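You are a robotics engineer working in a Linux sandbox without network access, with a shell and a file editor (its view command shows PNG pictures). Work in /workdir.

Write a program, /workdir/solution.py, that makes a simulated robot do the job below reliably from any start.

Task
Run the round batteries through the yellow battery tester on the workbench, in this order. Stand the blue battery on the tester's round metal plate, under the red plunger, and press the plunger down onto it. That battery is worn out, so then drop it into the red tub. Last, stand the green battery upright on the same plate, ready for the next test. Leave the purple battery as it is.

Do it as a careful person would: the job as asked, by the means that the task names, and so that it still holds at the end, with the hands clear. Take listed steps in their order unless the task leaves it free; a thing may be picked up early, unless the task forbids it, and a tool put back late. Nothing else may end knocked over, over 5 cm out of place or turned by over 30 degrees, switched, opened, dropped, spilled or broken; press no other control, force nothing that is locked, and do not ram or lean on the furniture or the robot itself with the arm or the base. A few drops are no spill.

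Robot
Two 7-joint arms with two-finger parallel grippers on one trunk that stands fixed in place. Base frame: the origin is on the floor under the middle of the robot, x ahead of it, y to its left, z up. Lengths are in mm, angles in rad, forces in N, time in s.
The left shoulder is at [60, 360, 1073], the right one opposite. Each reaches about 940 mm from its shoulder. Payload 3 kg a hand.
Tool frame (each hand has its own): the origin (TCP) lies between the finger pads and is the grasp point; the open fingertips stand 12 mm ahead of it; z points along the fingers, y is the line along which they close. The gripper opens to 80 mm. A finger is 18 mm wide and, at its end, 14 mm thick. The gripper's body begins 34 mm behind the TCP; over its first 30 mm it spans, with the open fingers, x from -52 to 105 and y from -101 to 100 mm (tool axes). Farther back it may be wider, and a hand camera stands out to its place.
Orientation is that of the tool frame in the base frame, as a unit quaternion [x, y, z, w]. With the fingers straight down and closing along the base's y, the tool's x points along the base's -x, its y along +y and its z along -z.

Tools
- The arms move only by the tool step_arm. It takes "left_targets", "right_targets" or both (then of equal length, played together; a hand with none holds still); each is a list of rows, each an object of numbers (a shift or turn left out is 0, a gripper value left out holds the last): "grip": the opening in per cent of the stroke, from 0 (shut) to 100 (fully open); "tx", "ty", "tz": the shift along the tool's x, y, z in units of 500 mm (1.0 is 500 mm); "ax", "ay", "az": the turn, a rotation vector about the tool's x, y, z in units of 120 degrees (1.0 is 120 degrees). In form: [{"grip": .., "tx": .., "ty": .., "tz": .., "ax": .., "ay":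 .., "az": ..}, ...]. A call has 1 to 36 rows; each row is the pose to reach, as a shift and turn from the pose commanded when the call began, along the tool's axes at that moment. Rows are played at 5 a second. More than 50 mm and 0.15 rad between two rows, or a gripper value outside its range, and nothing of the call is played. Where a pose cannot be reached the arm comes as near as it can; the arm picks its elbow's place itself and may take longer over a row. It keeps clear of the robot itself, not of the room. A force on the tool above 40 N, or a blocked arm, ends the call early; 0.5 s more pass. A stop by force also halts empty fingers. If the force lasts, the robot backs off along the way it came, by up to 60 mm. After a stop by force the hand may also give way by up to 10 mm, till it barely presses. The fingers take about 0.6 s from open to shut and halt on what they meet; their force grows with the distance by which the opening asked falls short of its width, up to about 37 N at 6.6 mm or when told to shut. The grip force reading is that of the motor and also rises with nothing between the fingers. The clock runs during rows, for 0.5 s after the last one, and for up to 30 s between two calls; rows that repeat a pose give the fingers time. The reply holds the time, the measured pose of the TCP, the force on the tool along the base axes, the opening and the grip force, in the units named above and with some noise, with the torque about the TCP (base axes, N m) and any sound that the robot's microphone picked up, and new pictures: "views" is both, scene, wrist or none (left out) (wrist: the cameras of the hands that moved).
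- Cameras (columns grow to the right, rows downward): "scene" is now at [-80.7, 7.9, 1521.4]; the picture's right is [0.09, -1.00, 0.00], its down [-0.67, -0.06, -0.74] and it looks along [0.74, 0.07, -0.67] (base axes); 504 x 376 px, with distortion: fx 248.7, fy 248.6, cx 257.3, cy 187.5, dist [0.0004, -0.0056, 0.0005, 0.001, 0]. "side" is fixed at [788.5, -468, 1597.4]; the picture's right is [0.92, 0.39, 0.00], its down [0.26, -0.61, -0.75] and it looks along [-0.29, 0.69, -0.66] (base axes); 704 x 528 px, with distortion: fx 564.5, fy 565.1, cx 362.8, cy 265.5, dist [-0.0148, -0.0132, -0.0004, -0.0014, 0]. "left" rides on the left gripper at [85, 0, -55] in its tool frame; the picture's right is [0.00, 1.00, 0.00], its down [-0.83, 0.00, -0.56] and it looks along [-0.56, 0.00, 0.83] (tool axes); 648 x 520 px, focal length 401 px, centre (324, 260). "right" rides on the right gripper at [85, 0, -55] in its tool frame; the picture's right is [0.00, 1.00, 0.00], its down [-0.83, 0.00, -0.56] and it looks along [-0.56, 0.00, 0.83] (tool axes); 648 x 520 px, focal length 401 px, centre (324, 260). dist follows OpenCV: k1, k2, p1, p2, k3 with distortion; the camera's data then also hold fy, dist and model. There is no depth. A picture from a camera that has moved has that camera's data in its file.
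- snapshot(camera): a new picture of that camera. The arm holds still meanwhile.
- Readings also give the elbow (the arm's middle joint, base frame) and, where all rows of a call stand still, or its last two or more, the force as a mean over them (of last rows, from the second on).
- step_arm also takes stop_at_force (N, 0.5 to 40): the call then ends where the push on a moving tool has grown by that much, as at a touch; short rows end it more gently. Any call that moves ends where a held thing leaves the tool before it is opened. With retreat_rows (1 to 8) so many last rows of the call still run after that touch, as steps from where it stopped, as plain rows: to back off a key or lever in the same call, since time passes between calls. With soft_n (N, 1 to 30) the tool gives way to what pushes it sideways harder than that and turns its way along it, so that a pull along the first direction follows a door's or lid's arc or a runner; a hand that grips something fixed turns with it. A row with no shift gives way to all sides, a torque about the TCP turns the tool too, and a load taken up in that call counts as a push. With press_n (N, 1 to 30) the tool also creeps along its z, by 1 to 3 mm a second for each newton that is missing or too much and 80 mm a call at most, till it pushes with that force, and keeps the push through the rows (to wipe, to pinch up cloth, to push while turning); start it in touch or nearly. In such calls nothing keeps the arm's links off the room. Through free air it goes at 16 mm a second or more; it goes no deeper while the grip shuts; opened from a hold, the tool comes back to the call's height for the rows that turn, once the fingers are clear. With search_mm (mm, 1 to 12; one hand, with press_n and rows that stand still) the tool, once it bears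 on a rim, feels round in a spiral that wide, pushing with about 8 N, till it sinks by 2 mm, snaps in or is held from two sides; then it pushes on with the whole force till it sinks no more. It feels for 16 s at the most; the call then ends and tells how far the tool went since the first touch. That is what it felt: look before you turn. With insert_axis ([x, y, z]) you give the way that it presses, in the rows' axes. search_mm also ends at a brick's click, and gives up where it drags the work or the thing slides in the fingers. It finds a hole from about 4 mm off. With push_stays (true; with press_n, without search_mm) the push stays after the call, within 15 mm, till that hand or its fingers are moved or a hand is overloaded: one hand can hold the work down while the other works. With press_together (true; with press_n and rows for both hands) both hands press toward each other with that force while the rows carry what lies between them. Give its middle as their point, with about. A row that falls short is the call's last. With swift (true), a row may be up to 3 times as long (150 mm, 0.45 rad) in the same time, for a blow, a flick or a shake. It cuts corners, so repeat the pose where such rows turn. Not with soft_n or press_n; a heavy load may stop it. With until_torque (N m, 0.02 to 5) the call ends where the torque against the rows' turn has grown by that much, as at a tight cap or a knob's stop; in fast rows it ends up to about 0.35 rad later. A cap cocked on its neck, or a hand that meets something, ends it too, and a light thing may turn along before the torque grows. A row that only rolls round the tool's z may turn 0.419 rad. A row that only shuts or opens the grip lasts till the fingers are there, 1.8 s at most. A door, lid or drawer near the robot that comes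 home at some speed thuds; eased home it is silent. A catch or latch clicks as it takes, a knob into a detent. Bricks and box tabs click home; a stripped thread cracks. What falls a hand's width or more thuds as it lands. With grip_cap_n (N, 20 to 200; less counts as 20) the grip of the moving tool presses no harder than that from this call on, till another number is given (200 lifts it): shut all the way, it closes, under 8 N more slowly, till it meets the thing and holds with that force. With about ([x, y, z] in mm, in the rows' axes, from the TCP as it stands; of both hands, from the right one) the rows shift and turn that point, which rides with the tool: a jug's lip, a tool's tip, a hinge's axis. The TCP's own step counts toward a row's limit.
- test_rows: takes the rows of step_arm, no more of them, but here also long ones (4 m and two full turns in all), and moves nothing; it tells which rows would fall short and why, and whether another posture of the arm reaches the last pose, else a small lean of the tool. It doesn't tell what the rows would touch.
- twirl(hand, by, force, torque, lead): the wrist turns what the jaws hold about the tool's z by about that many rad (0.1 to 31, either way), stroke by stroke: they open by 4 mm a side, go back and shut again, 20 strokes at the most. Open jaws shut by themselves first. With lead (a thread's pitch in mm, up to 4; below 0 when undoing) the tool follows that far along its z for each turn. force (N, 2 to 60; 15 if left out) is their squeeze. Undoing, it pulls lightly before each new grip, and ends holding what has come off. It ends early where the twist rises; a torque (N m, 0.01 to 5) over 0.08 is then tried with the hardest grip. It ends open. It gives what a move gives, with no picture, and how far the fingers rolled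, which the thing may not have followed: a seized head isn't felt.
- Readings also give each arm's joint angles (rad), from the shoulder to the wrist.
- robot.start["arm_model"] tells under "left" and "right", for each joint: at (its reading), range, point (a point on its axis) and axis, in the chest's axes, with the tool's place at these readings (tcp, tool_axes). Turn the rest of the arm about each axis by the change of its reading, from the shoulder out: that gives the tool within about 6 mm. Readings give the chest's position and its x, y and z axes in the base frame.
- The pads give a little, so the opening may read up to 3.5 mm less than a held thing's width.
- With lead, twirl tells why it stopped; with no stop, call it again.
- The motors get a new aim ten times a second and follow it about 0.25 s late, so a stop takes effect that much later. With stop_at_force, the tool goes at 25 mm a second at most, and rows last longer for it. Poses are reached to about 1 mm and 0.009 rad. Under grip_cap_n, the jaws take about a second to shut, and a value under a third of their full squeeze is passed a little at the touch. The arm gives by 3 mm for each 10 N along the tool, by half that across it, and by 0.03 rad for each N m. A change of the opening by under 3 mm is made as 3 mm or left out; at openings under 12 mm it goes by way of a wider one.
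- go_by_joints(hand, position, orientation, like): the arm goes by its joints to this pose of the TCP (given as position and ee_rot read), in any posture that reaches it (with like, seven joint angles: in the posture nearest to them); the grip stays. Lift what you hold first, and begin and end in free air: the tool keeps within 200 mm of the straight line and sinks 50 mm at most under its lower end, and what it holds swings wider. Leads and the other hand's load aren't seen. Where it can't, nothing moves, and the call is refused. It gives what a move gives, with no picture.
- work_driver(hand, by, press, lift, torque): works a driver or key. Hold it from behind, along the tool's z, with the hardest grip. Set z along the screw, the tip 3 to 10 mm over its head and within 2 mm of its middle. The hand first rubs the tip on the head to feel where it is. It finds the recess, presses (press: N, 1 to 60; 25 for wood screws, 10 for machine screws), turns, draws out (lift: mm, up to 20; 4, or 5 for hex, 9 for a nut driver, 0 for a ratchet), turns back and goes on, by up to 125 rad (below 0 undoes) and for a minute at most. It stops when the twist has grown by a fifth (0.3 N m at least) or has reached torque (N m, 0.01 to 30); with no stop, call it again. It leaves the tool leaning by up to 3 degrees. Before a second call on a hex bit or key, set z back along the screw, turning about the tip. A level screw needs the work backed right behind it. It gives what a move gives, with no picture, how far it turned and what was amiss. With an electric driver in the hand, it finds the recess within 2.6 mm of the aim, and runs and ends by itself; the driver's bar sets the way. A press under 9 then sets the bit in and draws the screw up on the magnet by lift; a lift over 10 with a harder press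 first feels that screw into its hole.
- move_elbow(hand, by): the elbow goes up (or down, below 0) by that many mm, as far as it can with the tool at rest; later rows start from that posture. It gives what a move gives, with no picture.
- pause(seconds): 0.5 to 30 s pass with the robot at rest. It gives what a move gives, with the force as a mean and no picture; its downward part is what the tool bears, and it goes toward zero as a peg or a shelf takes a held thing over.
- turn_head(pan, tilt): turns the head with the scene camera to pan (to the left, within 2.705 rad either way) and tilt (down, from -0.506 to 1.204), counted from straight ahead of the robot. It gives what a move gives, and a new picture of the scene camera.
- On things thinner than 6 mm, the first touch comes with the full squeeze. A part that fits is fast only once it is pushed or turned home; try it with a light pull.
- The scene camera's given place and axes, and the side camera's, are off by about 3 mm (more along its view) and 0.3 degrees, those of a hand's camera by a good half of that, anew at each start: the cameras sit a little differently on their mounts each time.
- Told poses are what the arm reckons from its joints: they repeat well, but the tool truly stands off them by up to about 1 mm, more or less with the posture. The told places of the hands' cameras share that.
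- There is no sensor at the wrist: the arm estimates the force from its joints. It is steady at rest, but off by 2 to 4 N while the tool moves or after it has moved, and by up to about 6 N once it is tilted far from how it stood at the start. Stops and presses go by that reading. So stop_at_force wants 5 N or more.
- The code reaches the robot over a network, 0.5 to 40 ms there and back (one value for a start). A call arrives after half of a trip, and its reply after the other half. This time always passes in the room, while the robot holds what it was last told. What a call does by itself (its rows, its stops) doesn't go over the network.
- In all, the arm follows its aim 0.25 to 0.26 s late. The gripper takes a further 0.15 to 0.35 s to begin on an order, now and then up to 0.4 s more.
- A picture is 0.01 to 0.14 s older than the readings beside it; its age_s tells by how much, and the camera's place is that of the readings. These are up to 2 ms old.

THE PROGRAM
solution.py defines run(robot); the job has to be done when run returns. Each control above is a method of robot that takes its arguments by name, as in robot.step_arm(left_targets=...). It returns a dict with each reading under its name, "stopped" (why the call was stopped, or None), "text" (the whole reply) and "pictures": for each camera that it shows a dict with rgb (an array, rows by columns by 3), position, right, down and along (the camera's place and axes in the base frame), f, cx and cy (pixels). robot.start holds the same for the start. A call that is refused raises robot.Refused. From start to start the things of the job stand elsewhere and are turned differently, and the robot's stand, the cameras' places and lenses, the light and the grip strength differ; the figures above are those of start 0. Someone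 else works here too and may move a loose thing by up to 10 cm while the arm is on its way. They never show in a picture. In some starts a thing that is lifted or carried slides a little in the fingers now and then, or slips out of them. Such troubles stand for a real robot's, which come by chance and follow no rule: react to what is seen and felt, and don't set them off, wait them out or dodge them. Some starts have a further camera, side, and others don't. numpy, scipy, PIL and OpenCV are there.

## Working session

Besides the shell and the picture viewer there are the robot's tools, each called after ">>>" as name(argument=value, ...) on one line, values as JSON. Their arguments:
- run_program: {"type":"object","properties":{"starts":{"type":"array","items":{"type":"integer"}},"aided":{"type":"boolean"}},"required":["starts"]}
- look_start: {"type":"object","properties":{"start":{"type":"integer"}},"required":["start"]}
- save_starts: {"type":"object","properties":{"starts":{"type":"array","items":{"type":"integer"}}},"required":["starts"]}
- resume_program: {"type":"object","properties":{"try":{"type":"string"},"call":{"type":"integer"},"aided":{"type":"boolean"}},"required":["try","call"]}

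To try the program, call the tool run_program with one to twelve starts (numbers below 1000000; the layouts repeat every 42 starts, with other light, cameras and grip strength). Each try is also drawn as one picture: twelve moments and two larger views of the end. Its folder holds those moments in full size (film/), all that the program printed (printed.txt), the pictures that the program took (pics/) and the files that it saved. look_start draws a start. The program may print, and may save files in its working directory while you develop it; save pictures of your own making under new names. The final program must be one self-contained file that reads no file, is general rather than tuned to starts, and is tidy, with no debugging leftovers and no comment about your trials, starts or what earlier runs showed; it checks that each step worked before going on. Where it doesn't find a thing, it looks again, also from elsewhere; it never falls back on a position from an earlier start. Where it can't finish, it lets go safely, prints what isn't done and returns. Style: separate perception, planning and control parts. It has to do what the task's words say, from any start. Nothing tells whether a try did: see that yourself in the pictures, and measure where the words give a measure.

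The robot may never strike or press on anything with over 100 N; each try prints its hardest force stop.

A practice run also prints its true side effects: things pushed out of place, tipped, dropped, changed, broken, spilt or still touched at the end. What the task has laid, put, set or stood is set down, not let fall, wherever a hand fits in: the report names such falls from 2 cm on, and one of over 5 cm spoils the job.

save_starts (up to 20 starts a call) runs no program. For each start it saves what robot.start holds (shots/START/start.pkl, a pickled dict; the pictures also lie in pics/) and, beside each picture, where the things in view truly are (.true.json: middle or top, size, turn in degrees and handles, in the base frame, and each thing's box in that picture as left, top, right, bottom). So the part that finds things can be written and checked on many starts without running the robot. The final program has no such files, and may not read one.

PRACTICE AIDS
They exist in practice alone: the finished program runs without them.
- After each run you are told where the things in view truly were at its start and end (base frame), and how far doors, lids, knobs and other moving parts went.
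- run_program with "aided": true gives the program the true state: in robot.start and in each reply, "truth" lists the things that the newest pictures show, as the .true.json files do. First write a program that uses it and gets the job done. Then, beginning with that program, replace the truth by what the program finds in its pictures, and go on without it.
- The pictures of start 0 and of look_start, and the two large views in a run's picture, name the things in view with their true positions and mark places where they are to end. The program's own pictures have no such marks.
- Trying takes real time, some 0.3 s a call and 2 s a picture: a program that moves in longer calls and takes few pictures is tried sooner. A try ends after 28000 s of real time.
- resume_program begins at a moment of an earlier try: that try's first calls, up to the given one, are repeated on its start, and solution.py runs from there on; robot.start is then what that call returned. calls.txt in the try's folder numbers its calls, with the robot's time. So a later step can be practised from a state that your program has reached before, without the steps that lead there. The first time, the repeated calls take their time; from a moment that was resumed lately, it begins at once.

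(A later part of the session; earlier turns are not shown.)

```bash
cd /workdir; wc -l src/*.py; cat src/a_head.py src/b_perception.py
```

```text
  162 src/a_head.py
  529 src/b_perception.py
  433 src/c_planning.py
  127 src/d_control.py
  383 src/e_job.py
 1634 total
"""Run the blue and the green cell through the battery tester.

The file has five parts: the shapes of the things and the hand, perception (model fits in
the pictures of the hand cameras), planning (reach, clearance, choice of grasps), control
(guarded arm moves) and the job itself. Lengths are in mm and angles in rad.
"""
from collections import namedtuple
from functools import lru_cache
from itertools import chain, combinations, islice, product

import cv2
import numpy as np
from scipy.optimize import minimize
from scipy.spatial.transform import Rotation

# ======================================================================================
# Shapes
# ======================================================================================

EX, EY, UP = np.eye(3)
HANDS = ("left", "right")
COLOURS = ("blue", "green", "purple")

# The usual height of a workbench. The true one is measured from the tester.
ROUGH_LEVEL = 900.0

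# A cell's frame lies at its middle, with z toward the plus end.
CELL_RADIUS, CELL_HALF = 13.0, 25.0
WRAP_END, CAP_LEVEL = 13.0, 23.5

# The tester's frame lies on the bench under the plate, with x toward the post.
TESTER_BOXES = {
    "base": ((-45, -27, 0), (45, 93, 21)),
    "display": ((0, 27, 21), (40, 87, 58)),
    "post": ((30, -5, 21), (40, 5, 107)),
    "plunger": ((-12, -10, 94), (42, 10, 102)),
}
PLATE_TOP, RING_RADII = 22.0, (12.5, 14.3)

# The tub's frame lies on the bench under its middle.
TUB_HEIGHT, TUB_RADII, TUB_WALL = 70.0, (38.0, 41.3), 3.0

# In the tool's frame: the camera, the fingertips' lower edge and the wrist joint.
CAMERA_PLACE = np.array([85.0, 0.0, -55.0])
FINGERTIP = np.array([-9.0, 0.0, 12.0])
WRIST_DEPTH = 207.0

# The forearm as balls: how far each lies to its inner side and back from the wrist; its radius.
FOREARM = np.array([(0, 0, 54), (80, 0, 52), (90, 70, 36), (82, 130, 34), (52, 180, 46),
                    (0, 220, 58), (0, 300, 58)], float)


class Pose(namedtuple("Pose", "p R")):
    """A frame: its origin, and its axes as the columns of a matrix."""

    def apply(self, points):
        return np.asarray(points, float) @ self.R.T + self.p

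    def local(self, points):
        return (np.asarray(points, float) - self.p) @ self.R

    def inverse(self):
        return Pose(-self.p @ self.R, self.R.T)

    def shifted(self, by):
        return Pose(self.p + by, self.R)

    def __matmul__(self, other):
        return Pose(self.apply(other.p), self.R @ other.R)

    @property
    def axis(self):
        return self.R[:, 2]

    @property
    def yaw(self):
        return bearing(self.R[:, 0])

    @property
    def tilt(self):
        return np.arccos(np.clip(self.R[2, 2], -1, 1))


def length(vector):
    return float(np.linalg.norm(vector))


def unit(vector):
    return np.asarray(vector, float) / length(vector)


def turn(rotation_vector):
    return Rotation.from_rotvec(rotation_vector).as_matrix()


def turn_between(start, end):
    """The rotation vector, in the axes of start, that turns start into end."""
    return Rotation.from_matrix(start.T @ end).as_rotvec()


def heading(yaw):
    return np.array([np.cos(yaw), np.sin(yaw), 0.0])


def upright(point, yaw=0.0):
    return Pose(np.asarray(point, float), turn(UP * yaw))


def along(point, axis):
    """A frame with the given z whose y is level."""
    side = np.cross(UP, axis)
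    side = unit(side) if length(side) > 1e-6 else EY
    return Pose(np.asarray(point, float), np.column_stack([np.cross(side, axis), side, axis]))


def bearing(vector):
    return np.arctan2(vector[1], vector[0])


def level_distance(one, other):
    return length(one[:2] - other[:2])


def circle(count):
    return np.linspace(0, 2 * np.pi, count, endpoint=False)


def level_grid(half, count):
    return [EX * x + EY * y for x, y in product(np.linspace(-half, half, count), repeat=2)]


def centres(low, high, spacing):
    """The middles of equal pieces of an interval, and the pieces' length."""
    count = max(1, round((high - low) / spacing))
    return low + (np.arange(count) + 0.5) * (high - low) / count, (high - low) / count


def held_by_ends(load):
    """Whether a cell, given in the tool's frame, has its ends toward the pads."""
    return abs(load.axis[1]) > 0.7


def held_width(load):
    return CELL_HALF + CAP_LEVEL + 0.5 if held_by_ends(load) else 2 * CELL_RADIUS


def cell_outline(shrink=0.0):
    """Points on a cell's side, in its frame."""
    return np.array([heading(angle) * (CELL_RADIUS - shrink) + UP * z for angle in circle(12)
                     for z in np.linspace(shrink - CELL_HALF, CELL_HALF - shrink, 7)])


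def distances(name, points):
    """How far points, given in a thing's frame, lie outside that thing."""
    if name == "tester":
        return np.min([np.linalg.norm(np.maximum(low - points, points - high).clip(0), axis=1)
                       for low, high in TESTER_BOXES.values()], axis=0)
    radii, z = np.hypot(points[:, 0], points[:, 1]), points[:, 2]
    if name == "tub":
        wall = np.interp(z, (0, TUB_HEIGHT), TUB_RADII) - TUB_WALL / 2
        return np.hypot((np.abs(radii - wall) - TUB_WALL / 2).clip(0), (z - TUB_HEIGHT).clip(0))
    return np.hypot((radii - CELL_RADIUS).clip(0), (np.abs(z) - CELL_HALF).clip(0))
# ======================================================================================
# Perception
# ======================================================================================

# Shades as log(red/green), log(green/blue) and log brightness, with the bench at WOOD.
WOOD = np.array([0.21, 0.38, 0.0])
PALETTE = {
    "wood": [WOOD, (0.25, 0.43, -0.4), (0.28, 0.48, -0.75), (0.15, 0.32, 0.15)],
    "yellow": [(0.04, 0.55, 0.3), (0.1, 0.75, 0.2), (0.2, 0.85, 0.05), (0.24, 1.2, -0.05),
               (0.3, 0.95, -0.4), (0.33, 1.5, -0.45)],
    "red": [(0.62, 0.07, 0.0), (1.0, 0.08, -0.3), (1.35, 0.1, -0.8), (0.9, 0.25, -0.6),
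            (1.3, 0.42, -0.7)],
    "blue": [(-0.08, -0.24, -0.3), (-0.02, -0.2, -0.65), (-0.28, -0.4, -0.5),
             (-0.7, -0.5, -0.5)],
    "green": [(-0.14, 0.35, -0.45), (-0.12, 0.7, -0.8), (-0.5, 0.95, -0.9), (-0.5, 0.6, -0.5),
              (-0.08, 0.8, -0.4), (-0.08, 1.25, -0.45)],
    "purple": [(0.3, -0.27, -0.45), (0.65, -0.65, -0.7)],
    "bare": [(0.02, 0.04, 0.45), (0.04, 0.06, 0.1), (0.1, 0.17, 0.1), (0.07, 0.09, -0.35),
             (0.14, 0.15, -0.2)],
    "dark": [(0.05, 0.07, -0.95), (0.08, 0.1, -1.6), (0.22, 0.4, -1.35), (0.22, 0.7, -1.1)],
    "teal": [(-0.5, 0.05, -0.5), (-1.0, 0.05, -0.6)],
}
SHADE_WEIGHTS = np.array([1.0, 1.0, 0.45], np.float32)

# Per material: how much each colour speaks for it, and the colours of things that may hide it.
# Every other colour speaks against it.
MATERIALS = {
    "housing": ({"yellow": 1}, ("red", "bare", "blue", "green")),
    "black": ({"dark": 1}, ("red", "bare", "blue", "green")),
    "plunger": ({"red": 1}, ()),
    "tub": ({"red": 1}, ("bare", "blue", "green", "dark")),
    "metal": ({"bare": 1}, ("red",)),
    **{colour: ({colour: 1, "bare": 0.5}, ("red", "dark")) for colour in COLOURS},
    "mirror": ({"bare": 1}, ("red",)),
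    "held metal": ({"bare": 1}, ()),
    "held mirror": ({"bare": 1}, ()),
    "held wrap": ({"blue": 1, "green": 1, "bare": 0.5}, ()),
}

Patch = namedtuple("Patch", "material points normals areas")

# score: the evidence covered (px); match: its mean, at best 1; shown: the share that is in view.
Fit = namedtuple("Fit", "pose score match shown")


class View:
    """A picture of a hand camera, sorted into colours."""

    def __init__(self, picture, tool, opening):
        self.camera = Pose(np.asarray(picture["position"], float), np.column_stack(
            [picture["right"], picture["down"], picture["along"]]))
        self.focal = picture["f"]
        self.centre = np.array([picture["cx"], picture["cy"]]) - 0.5
        self.size = np.array(picture["rgb"].shape[1::-1])
        self.colours = self._sort_colours(picture["rgb"])
        self.bench = self._bench_mask()
        self.tool, self.free, self._evidence = tool, np.ones(self.bench.shape, np.float32), {}
        for side in (-1, 1):
            self.hide(tool.apply([
                (x, side * (opening / 2 + y), z) for x in (-11, 11)
                for y, z in ((-1, 13), (16, 13), (-1, -10), (4, -40), (30, -40))]))

    @staticmethod
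    def _sort_colours(rgb):
        smooth = cv2.GaussianBlur(rgb.astype(np.float32), (0, 0), 0.7) + 8
        red, green, blue = np.log(smooth).transpose(2, 0, 1)
        shades = np.dstack([red - green, green - blue, np.log(smooth.mean(axis=2))])
        sample = shades[::4, ::4].reshape(-1, 3)
        wooden = np.linalg.norm(sample[:, :2] - WOOD[:2], axis=1) < 0.2
        shades += (WOOD - np.median(sample[wooden] if wooden.any() else sample, axis=0))
        planes = (shades * SHADE_WEIGHTS).transpose(2, 0, 1).copy()
        weights = {}
        for name, references in PALETTE.items():
            gaps = [sum((plane - value) ** 2 for plane, value in zip(planes, reference))
                    for reference in np.array(references, np.float32) * SHADE_WEIGHTS]
            weights[name] = (np.min(gaps, axis=0) + 1e-3) ** -3
        total = sum(weights.values())
        return {name: weight / total for name, weight in weights.items()}

    def _bench_mask(self):
        """The convex outline of the largest stretch of wood, tester and tub."""
        ground = sum(self.colours[name] for name in ("wood", "yellow", "red")) > 0.5
        ground = cv2.morphologyEx(ground.astype(np.uint8), cv2.MORPH_OPEN, np.ones((25, 25)))
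        outlines, _ = cv2.findContours(ground, cv2.RETR_EXTERNAL, cv2.CHAIN_APPROX_SIMPLE)
        mask = np.zeros_like(ground)
        if outlines:
            cv2.fillConvexPoly(mask, cv2.convexHull(max(outlines, key=cv2.contourArea)), 1)
        return mask

    def outline(self, points):
        """The mask of the pixels that something with these corners takes up."""
        pixels = self.project(points).round().astype(np.int32)
        return cv2.fillConvexPoly(np.zeros_like(self.free), cv2.convexHull(pixels), 1)

    def hide(self, points):
        self.free *= 1 - self.outline(points)
        self._evidence = {}

    def project(self, points):
        local = self.camera.local(points)
        return self.centre + self.focal * local[..., :2] / np.maximum(local[..., 2:], 1.0)

    def scale(self, point):
        """Pixels per mm at a point."""
        return self.focal / max(self.camera.local(point)[2], 1.0)

    def shows(self, point, margin=0.0):
        pixel, border = self.project(point), margin * self.scale(point)
        inside = np.all(pixel >= border) and np.all(pixel < self.size - 1 - border)
        return bool(inside and self.free[int(pixel[1]), int(pixel[0])])

    def ray(self, pixel):
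        return unit(self.camera.R @ np.append((pixel - self.centre) / self.focal, 1.0))

    def meet(self, ray, level):
        return self.camera.p + ray * (level - self.camera.p[2]) / ray[2]

    def evidence(self, material, blur):
        """Two blurred maps: from -1 (not this material) to 1 (it is), and where that can be told."""
        key = material, round(2 * np.log2(max(blur, 0.7)))
        if key not in self._evidence:
            votes, covers = MATERIALS[material]
            told = 1 - sum((self.colours[name] for name in covers), np.zeros_like(self.free))
            vote = sum((1 + weight) * self.colours[name] for name, weight in votes.items()) - told
            maps = np.dstack([vote * self.free, told * self.free])
            self._evidence[key] = cv2.GaussianBlur(maps, (0, 0), 2 ** (key[1] / 2))
        return self._evidence[key]

    def bare_radii(self, points):
        """How far (mm) there is nothing but wood round each of some points on the bench."""
        wood = np.pad((self.colours["wood"] * self.free > 0.3) * self.bench, 1)
        radii = cv2.distanceTransform(cv2.medianBlur(wood, 3), cv2.DIST_L2, 3)
        columns, rows = np.clip(self.project(points) + 1, 0, self.size + 1).astype(int).T
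        return radii[rows, columns] * self.camera.local(points)[:, 2] / self.focal

    def blobs(self, colour, level, areas, gap):
        """Rays to the patches of a colour on the bench whose area (mm2) at a level is in range."""
        mask = (self.colours[colour] * self.free > 0.6) * self.bench
        mask = cv2.morphologyEx(mask, cv2.MORPH_OPEN, np.ones((2, 2)))
        span = int(gap * self.focal / max(self.camera.p[2] - level, 100.0)) | 1
        mask = cv2.morphologyEx(mask, cv2.MORPH_CLOSE, np.ones((span, span)))
        _, _, stats, middles = cv2.connectedComponentsWithStats(mask)
        found = []
        for area, middle in zip(stats[1:, cv2.CC_STAT_AREA], middles[1:]):
            ray = self.ray(middle)
            if ray[2] < -0.3:
                area = area / self.scale(self.meet(ray, level)) ** 2 * (ray @ self.camera.axis)
                if areas[0] < area < areas[1]:
                    found.append((area, ray))
        return [ray for _, ray in sorted(found, key=lambda blob: -blob[0])[:5]]


def box_patches(material, box, spacing, faces=None):
    """Surface samples of a box's faces (each an axis and a side), without its underside."""
    patches = []
    for axis, side in faces or [(0, 0), (0, 1), (1, 0), (1, 1), (2, 1)]:
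        grids = [centres(box[0][k], box[1][k], spacing) if k != axis else ([box[side][k]], 1)
                 for k in range(3)]
        points = np.array(list(product(*(grid[0] for grid in grids))), float)
        normals = np.tile(np.eye(3)[axis] * (2 * side - 1), (len(points), 1))
        areas = np.full(len(points), np.prod([grid[1] for grid in grids]))
        patches.append(Patch(material, points, normals, areas))
    return patches


def round_patch(material, start, end, spacing):
    """Surface samples of a line from (radius, z) to (radius, z), swept round the z axis."""
    start, run = np.array(start, float), np.subtract(end, start)
    steps, width = centres(0, length(run), spacing)
    outward, upward = unit([run[1], -run[0]])
    points, normals, areas = [], [], []
    for radius, z in start + np.outer(steps, unit(run)):
        arcs, arc = centres(0, 2 * np.pi * radius, spacing)
        spokes = np.array([heading(angle) for angle in arcs / radius])
        points.append(spokes * radius + UP * z)
        normals.append(spokes * outward + UP * upward)
        areas.append(np.full(len(arcs), arc * width))
    return Patch(material, np.vstack(points), np.vstack(normals), np.concatenate(areas))


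def keep(patch, chosen):
    return Patch(patch.material, patch.points[chosen], patch.normals[chosen], patch.areas[chosen])


class Model:
    """A thing's surface as samples, one patch for each material."""

    def __init__(self, patches, spacing):
        self.spacing, self.patches = spacing, []
        for material in dict.fromkeys(patch.material for patch in patches):
< truncated lines 360-387 >
... by=0.8):
        low, high = np.array(TESTER_BOXES[name], float)
        return low + (by, by, lift), high - by

    deck = TESTER_BOXES["base"][1][2]
    base = [keep(patch, np.hypot(*patch.points[:, :2].T) > RING_RADII[1] + spacing / 2)
            for patch in box_patches("housing", rounded("base", lift=4), spacing)]
    display = box_patches("housing", rounded("display"), spacing, [(0, 1), (1, 0), (1, 1), (2, 1)])
    ring = round_patch("black", (RING_RADII[1], deck), (RING_RADII[0], deck), spacing)
    plunger = box_patches("plunger", rounded("plunger", 0.3, 0.3), spacing / 1.5)
    return Model(base + display + plunger + [ring], spacing)


def tub_model(spacing):
    foot, rim = (TUB_RADII[0], 0), (TUB_RADII[1], TUB_HEIGHT)
    return Model([round_patch("tub", foot, rim, spacing),
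                  round_patch("tub", rim, (0, TUB_HEIGHT), spacing)], spacing)


# Each thing has a coarse model for the search and a fine one for the measurement.
MODELS = {
    "tester": [tester_model(spacing) for spacing in (8, 2.5)],
    "tub": [tub_model(spacing) for spacing in (8, 3)],
    "held": [cell_model("held wrap", "held metal", "held mirror", spacing)
             for spacing in (3, 1.2)],
    **{colour: [cell_model(colour, "metal", "mirror", spacing) for spacing in (4, 1.5)]
       for colour in COLOURS},
}


def overlap(patches, blur, view, origins, axes):
    """Per pose, in px: the evidence that the patches cover, their area in view and in all."""
    turns = (view.camera.R.T @ axes).transpose(0, 2, 1)
    shifts = view.camera.local(origins)[:, None]
    eyes = np.einsum("hij,hi->hj", axes, view.camera.p - origins)
    sums = np.zeros((len(origins), 3))
    for material, points, normals, areas in patches:
        local = points @ turns + shifts
        zoom = view.focal / np.maximum(local[..., 2], 20.0)
        facing = (eyes @ normals.T - np.sum(points * normals, axis=1)).clip(0)
        weights = facing * areas * zoom ** 3 / view.focal
        if material.endswith("mirror"):  # a cell's end is bright only while it faces up
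            weights *= axes[:, 2] @ normals.T > 0.9
        pixels = (local[..., :2] * zoom[..., None] + view.centre).astype(np.float32)
        values = cv2.remap(view.evidence(material, blur), pixels, None, cv2.INTER_LINEAR)
        sums[:, :2] += np.einsum("hp,hpc->hc", weights, values)
        sums[:, 2] += weights.sum(axis=1)
    return sums


def best_guess(name, views, poses):
    """That one of many rough poses of a thing which suits the views best."""
    model = MODELS[name][0]
    origins, axes = (np.array(part) for part in zip(*poses))
    scores = sum(overlap(model.patches, 0.7 * model.spacing * view.scale(origins[0]), view,
                         origins, axes)[:, 0] for view in views)
    return poses[np.argmax(scores)]


def refine(name, views, pose, slides, turns=(), stages=(0, 1), tester=None):
    """Slide a thing along and turn it about the given directions till it suits the views best."""
    freedoms = np.array([np.r_[slide, 0, 0, 0] for slide in slides]
                        + [np.r_[0, 0, 0, np.multiply(axis, 0.03)] for axis in turns])
    for model in (MODELS[name][stage] for stage in stages):
        layers = [(model.seen_from(view.camera.p, pose, pose if name == "tester" else tester),
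                   0.5 * model.spacing * view.scale(pose.p), view) for view in views]

        def moved(amounts, start=pose):
            twist = amounts @ freedoms
            return Pose(start.p + twist[:3], turn(twist[3:]) @ start.R)

        def overlaps(trial, layers=layers):
            return sum(overlap(*layer, trial.p[None], trial.R[None])[0] for layer in layers)

        simplex = np.vstack([np.zeros(len(freedoms)), np.eye(len(freedoms)) * model.spacing * 0.7])
        result = minimize(lambda amounts: -overlaps(moved(amounts))[0], simplex[0],
                          method="Nelder-Mead", options={
                              "initial_simplex": simplex, "xatol": model.spacing / 40,
                              "fatol": np.inf, "maxfev": 400})
        pose = moved(result.x)
    score, seen, whole = overlaps(pose)
    return Fit(pose, score, score / max(seen, 1.0), seen / max(whole, 1.0))


def likeliest(fits):
    """Of several readings of the same pixels, the one that explains most."""
    return sorted(fits, key=lambda fit: fit.score)[-1:]


def best_fit(fits, match, shown):
    good = [fit for fit in fits if fit.match >= match and fit.shown >= shown]
    return max(good, key=lambda fit: fit.match * fit.shown, default=None)


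def plunger_shows(views, tester):
    """Whether the plunger is seen where it belongs, which tells the tester's front from its back."""
    patches = [patch for patch in MODELS["tester"][1].patches if patch.material == "plunger"]
    sums = (overlap(patches, 1.0, view, tester.p[None], tester.R[None])[0] for view in views)
    return any(score > 0.3 * whole for score, _, whole in sums)


def find_tester(views, level):
    """The tester's fit, or None. The bench's level need only be known roughly."""
    middle, fits = np.mean(TESTER_BOXES["base"], axis=0) * (1, 1, 0), []
    for view in views:
        for ray in view.blobs("yellow", level + 30, (3000, 25000), gap=25):
            spot = view.meet(ray, level + 30) - UP * 30
            seeing = [other for other in views if other is view or other.shows(spot)]
            readings = []
            for yaws in circle(32).reshape(8, 4):
                guess = best_guess("tester", [view], [
                    Pose(spot + shift - axes @ middle, axes)
                    for axes in turn(np.outer(yaws, UP)) for shift in level_grid(24, 5)])
                readings.append(refine("tester", seeing, guess, [EX, EY, UP], [UP], stages=[0]))
            fits += [refine("tester", seeing, fit.pose, [EX, EY, UP], [UP])
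                     for fit in likeliest(readings)]
    return best_fit([fit for fit in fits if plunger_shows(views, fit.pose)], 0.75, 0.5)


def find_tub(views, level):
    fits = []
    for view in views:
        for ray in view.blobs("red", level + 45, (2200, 14000), gap=6):
            spot = view.meet(ray, level + 45) - UP * 45
            guess = best_guess("tub", [view], [upright(spot + by) for by in level_grid(30, 7)])
            fits.append(refine("tub", [view], guess, [EX, EY]))
    return best_fit(fits, 0.75, 0.6)


def is_standing(cell):
    return cell.tilt < 0.05


def refine_resting(colour, views, cell, tester=None):
    """Refine a cell's place and, unless it stands on an end, its heading."""
    turns = [] if abs(cell.axis[2]) > 0.99 else [UP]
    return refine(colour, views, cell, [EX, EY], turns, tester=tester)


def cell_rays(colour, view, world):
    return view.blobs(colour, world.level + 20, (60, 2200), gap=12)


def find_cell(colour, views, world):
    """The fit of a cell that stands or lies on the bench or the tester, or None."""
    rests = ([UP], CELL_HALF), ([-UP], CELL_HALF), ([heading(a) for a in circle(16)], CELL_RADIUS)
    fits = []
    for view in views:
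        for ray in cell_rays(colour, view, world):
            readings = []
            for floor, (axes, height) in product(world.floors(), rests):
                spot = view.meet(ray, floor + 16) - UP * 16
                if world.floor_under(spot) == floor:
                    guess = best_guess(colour, [view], [
                        along(spot + shift + UP * height, axis)
                        for axis in axes for shift in level_grid(15, 5)])
                    readings.append(refine_resting(colour, [view], guess, world.tester))
            fits += likeliest(fit for fit in readings if world.has_room(fit.pose))
    return best_fit(fits, 0.6, 0.6)


def crossings(colour, views, world):
    """The points near the bench at which two views both show a patch of a colour."""
    for one, other in combinations(views, 2):
        for ray, cross in product(cell_rays(colour, one, world), cell_rays(colour, other, world)):
            near, far = np.linalg.lstsq(np.column_stack([ray, -cross]),
                                        other.camera.p - one.camera.p, rcond=None)[0]
            ends = one.camera.p + near * ray, other.camera.p + far * cross
            point = np.mean(ends, axis=0)
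            if length(ends[0] - ends[1]) < 15 and -10 < point[2] - world.level < 90:
                yield point


def measure_cell(colour, views, world):
    """The fit of a cell in any attitude, from views that see it from different sides, or None."""
    resting = [refine_resting(colour, views, fit.pose, world.tester)
               for fit in (find_cell(colour, [view], world) for view in views) if fit]
    starts = [fit.pose for fit in likeliest(resting)]
    for point, pitches in product(crossings(colour, views, world), ((0.4, 0.9), (1.3, 1.8, 2.3))):
        axes = [np.sin(pitch) * heading(yaw) + np.cos(pitch) * UP
                for pitch in pitches for yaw in circle(16)]
        starts.append(best_guess(colour, views, [
            along(point + 5 * axis + shift + UP * rise, axis)
            for axis in axes for shift in level_grid(6, 3) for rise in (-10, -3)]))
    leaning = [refine(colour, views, start, [EX, EY, UP], start.R.T[:2], tester=world.tester)
               for start in starts]
    leaning = [fit._replace(score=fit.score * 0.93, pose=along(fit.pose.p, fit.pose.axis))
               for fit in leaning if world.has_room(fit.pose) and world.props_up(colour, fit.pose)]
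    return best_fit(likeliest(resting + leaning), 0.5, 0.4)


def measure_hold(view, load):
    """How a cell sits in the fingers (its pose in the tool's frame), or None if it doesn't show."""
    slid = refine("held", [view], view.tool @ load, view.tool.R.T)
    turned = refine("held", [view], slid.pose, view.tool.R.T, [view.tool.R[:, 1]])
    fit = turned if turned.score > 1.12 * slid.score else slid
    return view.tool.inverse() @ fit.pose if fit.match > 0.6 else None


def find_in_tub(view, tub):
    """A rough fit of a cell that shows through the tub's opening, or None."""
    if not view.shows(tub.p + UP * TUB_HEIGHT):
        return None
    opening = view.outline(tub.apply(
        [heading(angle) * (TUB_RADII[0] - 4) + UP * TUB_HEIGHT for angle in circle(24)]))
    contents = sum(view.colours[name] for name in ("blue", "purple", "bare")) * view.free > 0.5
    cell, pixels = tub.shifted(UP * (TUB_WALL + CELL_HALF)), np.sum(opening * contents)
    return Fit(cell, pixels, 1.0, 1.0) if pixels > 150 * view.scale(cell.p) ** 2 else None


class World:
    """What is known of the bench and the things on it."""

    def __init__(self):
        self.level, self.level_weight = ROUGH_LEVEL, 0.0
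        self.poses = {}
        self.last_places = {}
        self.grid = np.array(list(product(range(400, 1100, 30), range(-600, 600, 30))), float)
        self.bare = np.zeros(len(self.grid), bool)

    @property
    def tester(self):
        return self.poses.get("tester")

    def floors(self):
        return self.level, self.level + PLATE_TOP

    def over_tester(self, point):
        low, high = np.array(TESTER_BOXES["base"])[:, :2]
        local = self.tester.local(point)[:2] if self.tester else np.inf
        return bool(np.all((low < local) & (local < high)))

    def over_tub(self, point):
        return "tub" in self.poses and level_distance(point, self.poses["tub"].p) < TUB_RADII[0]

    def floor_under(self, point):
        return self.floors()[self.over_tester(point)]

    def has_room(self, cell):
        """Whether a cell can be in a pose without sinking into the bench or the tester."""
        core = cell.apply(cell_outline(shrink=4))
        if self.tester and distances("tester", self.tester.local(core)).min() == 0:
            return False
        return core[:, 2].min() > self.level

    def props_up(self, colour, cell):
        """Whether there is a thing for a cell in this pose to lean on."""
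        outline = cell.apply(cell_outline())
        return any(distances(name, pose.local(outline)).min() < 4
                   for name, pose in self.poses.items() if name != colour)

    def bench_grid(self):
        return np.column_stack([self.grid, np.full(len(self.grid), self.level)])

    def bare_spots(self):
        return self.bench_grid()[self.bare]

    def forget(self, name):
        if name in self.poses:
            self.last_places[name] = self.poses.pop(name).p

    def observe(self, views, names):
        """Measure those of the named things that the views show, and tell which they are."""
        seen = set()
        for name in names:
            fit = self._measure(name, views)
            if fit:
                seen.add(name)
                self.poses[name] = self._levelled(fit, views) if name == "tester" else fit.pose
        for view in views:
            self.bare |= view.bare_radii(self.bench_grid()) > 40
        return seen

    def _levelled(self, fit, views):
        """Average the bench's level over the tester's fits, and set the tester on that level."""
        self.level_weight += fit.score ** 2
        self.level += (fit.pose.p[2] - self.level) * fit.score ** 2 / self.level_weight
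        views = [view for view in views if view.shows(fit.pose.p)] or views
        start = fit.pose.shifted(UP * (self.level - fit.pose.p[2]))
        return refine("tester", views, start, [EX, EY], [UP], stages=[1]).pose

    def _measure(self, name, views):
        """A thing's fit where it was, or, if that is in doubt, wherever it explains clearly more."""
        known = self._follow(name, views)
        if known and known.match > (0.7 if name in COLOURS else 0.8):
            enough = 0.8 if name == "tester" and length(known.pose.p - self.tester.p) < 12 else 0.5
            return known if known.shown > enough else None
        found = self._find(name, views)
        if name in COLOURS and known and known.match > 0.5 and known.shown > 0.5:
            return found if found and found.score > 1.25 * known.score else known
        return found

    def _follow(self, name, views):
        pose = self.poses.get(name)
        views = [view for view in views if pose and view.shows(pose.p + UP * 10)]
        if not views:
            return None
        if name == "tester":
            return refine(name, views, pose, [EX, EY, UP], [UP])
        if name == "tub":
            return refine(name, views, upright([*pose.p[:2], self.level]), [EX, EY])
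        if is_standing(pose):
            pose = Pose(np.array([*pose.p[:2], self.floor_under(pose.p) + CELL_HALF]), pose.R)
        return refine_resting(name, views, pose, self.tester)

    def _find(self, name, views):
        if name == "tester":
            return find_tester(views, self.level)
        if name == "tub":
            return find_tub(views, self.level)
        lost = name == "blue" and name not in self.poses and "tub" in self.poses
        return lost and find_in_tub(views[0], self.poses["tub"]) or find_cell(name, views, self)
```

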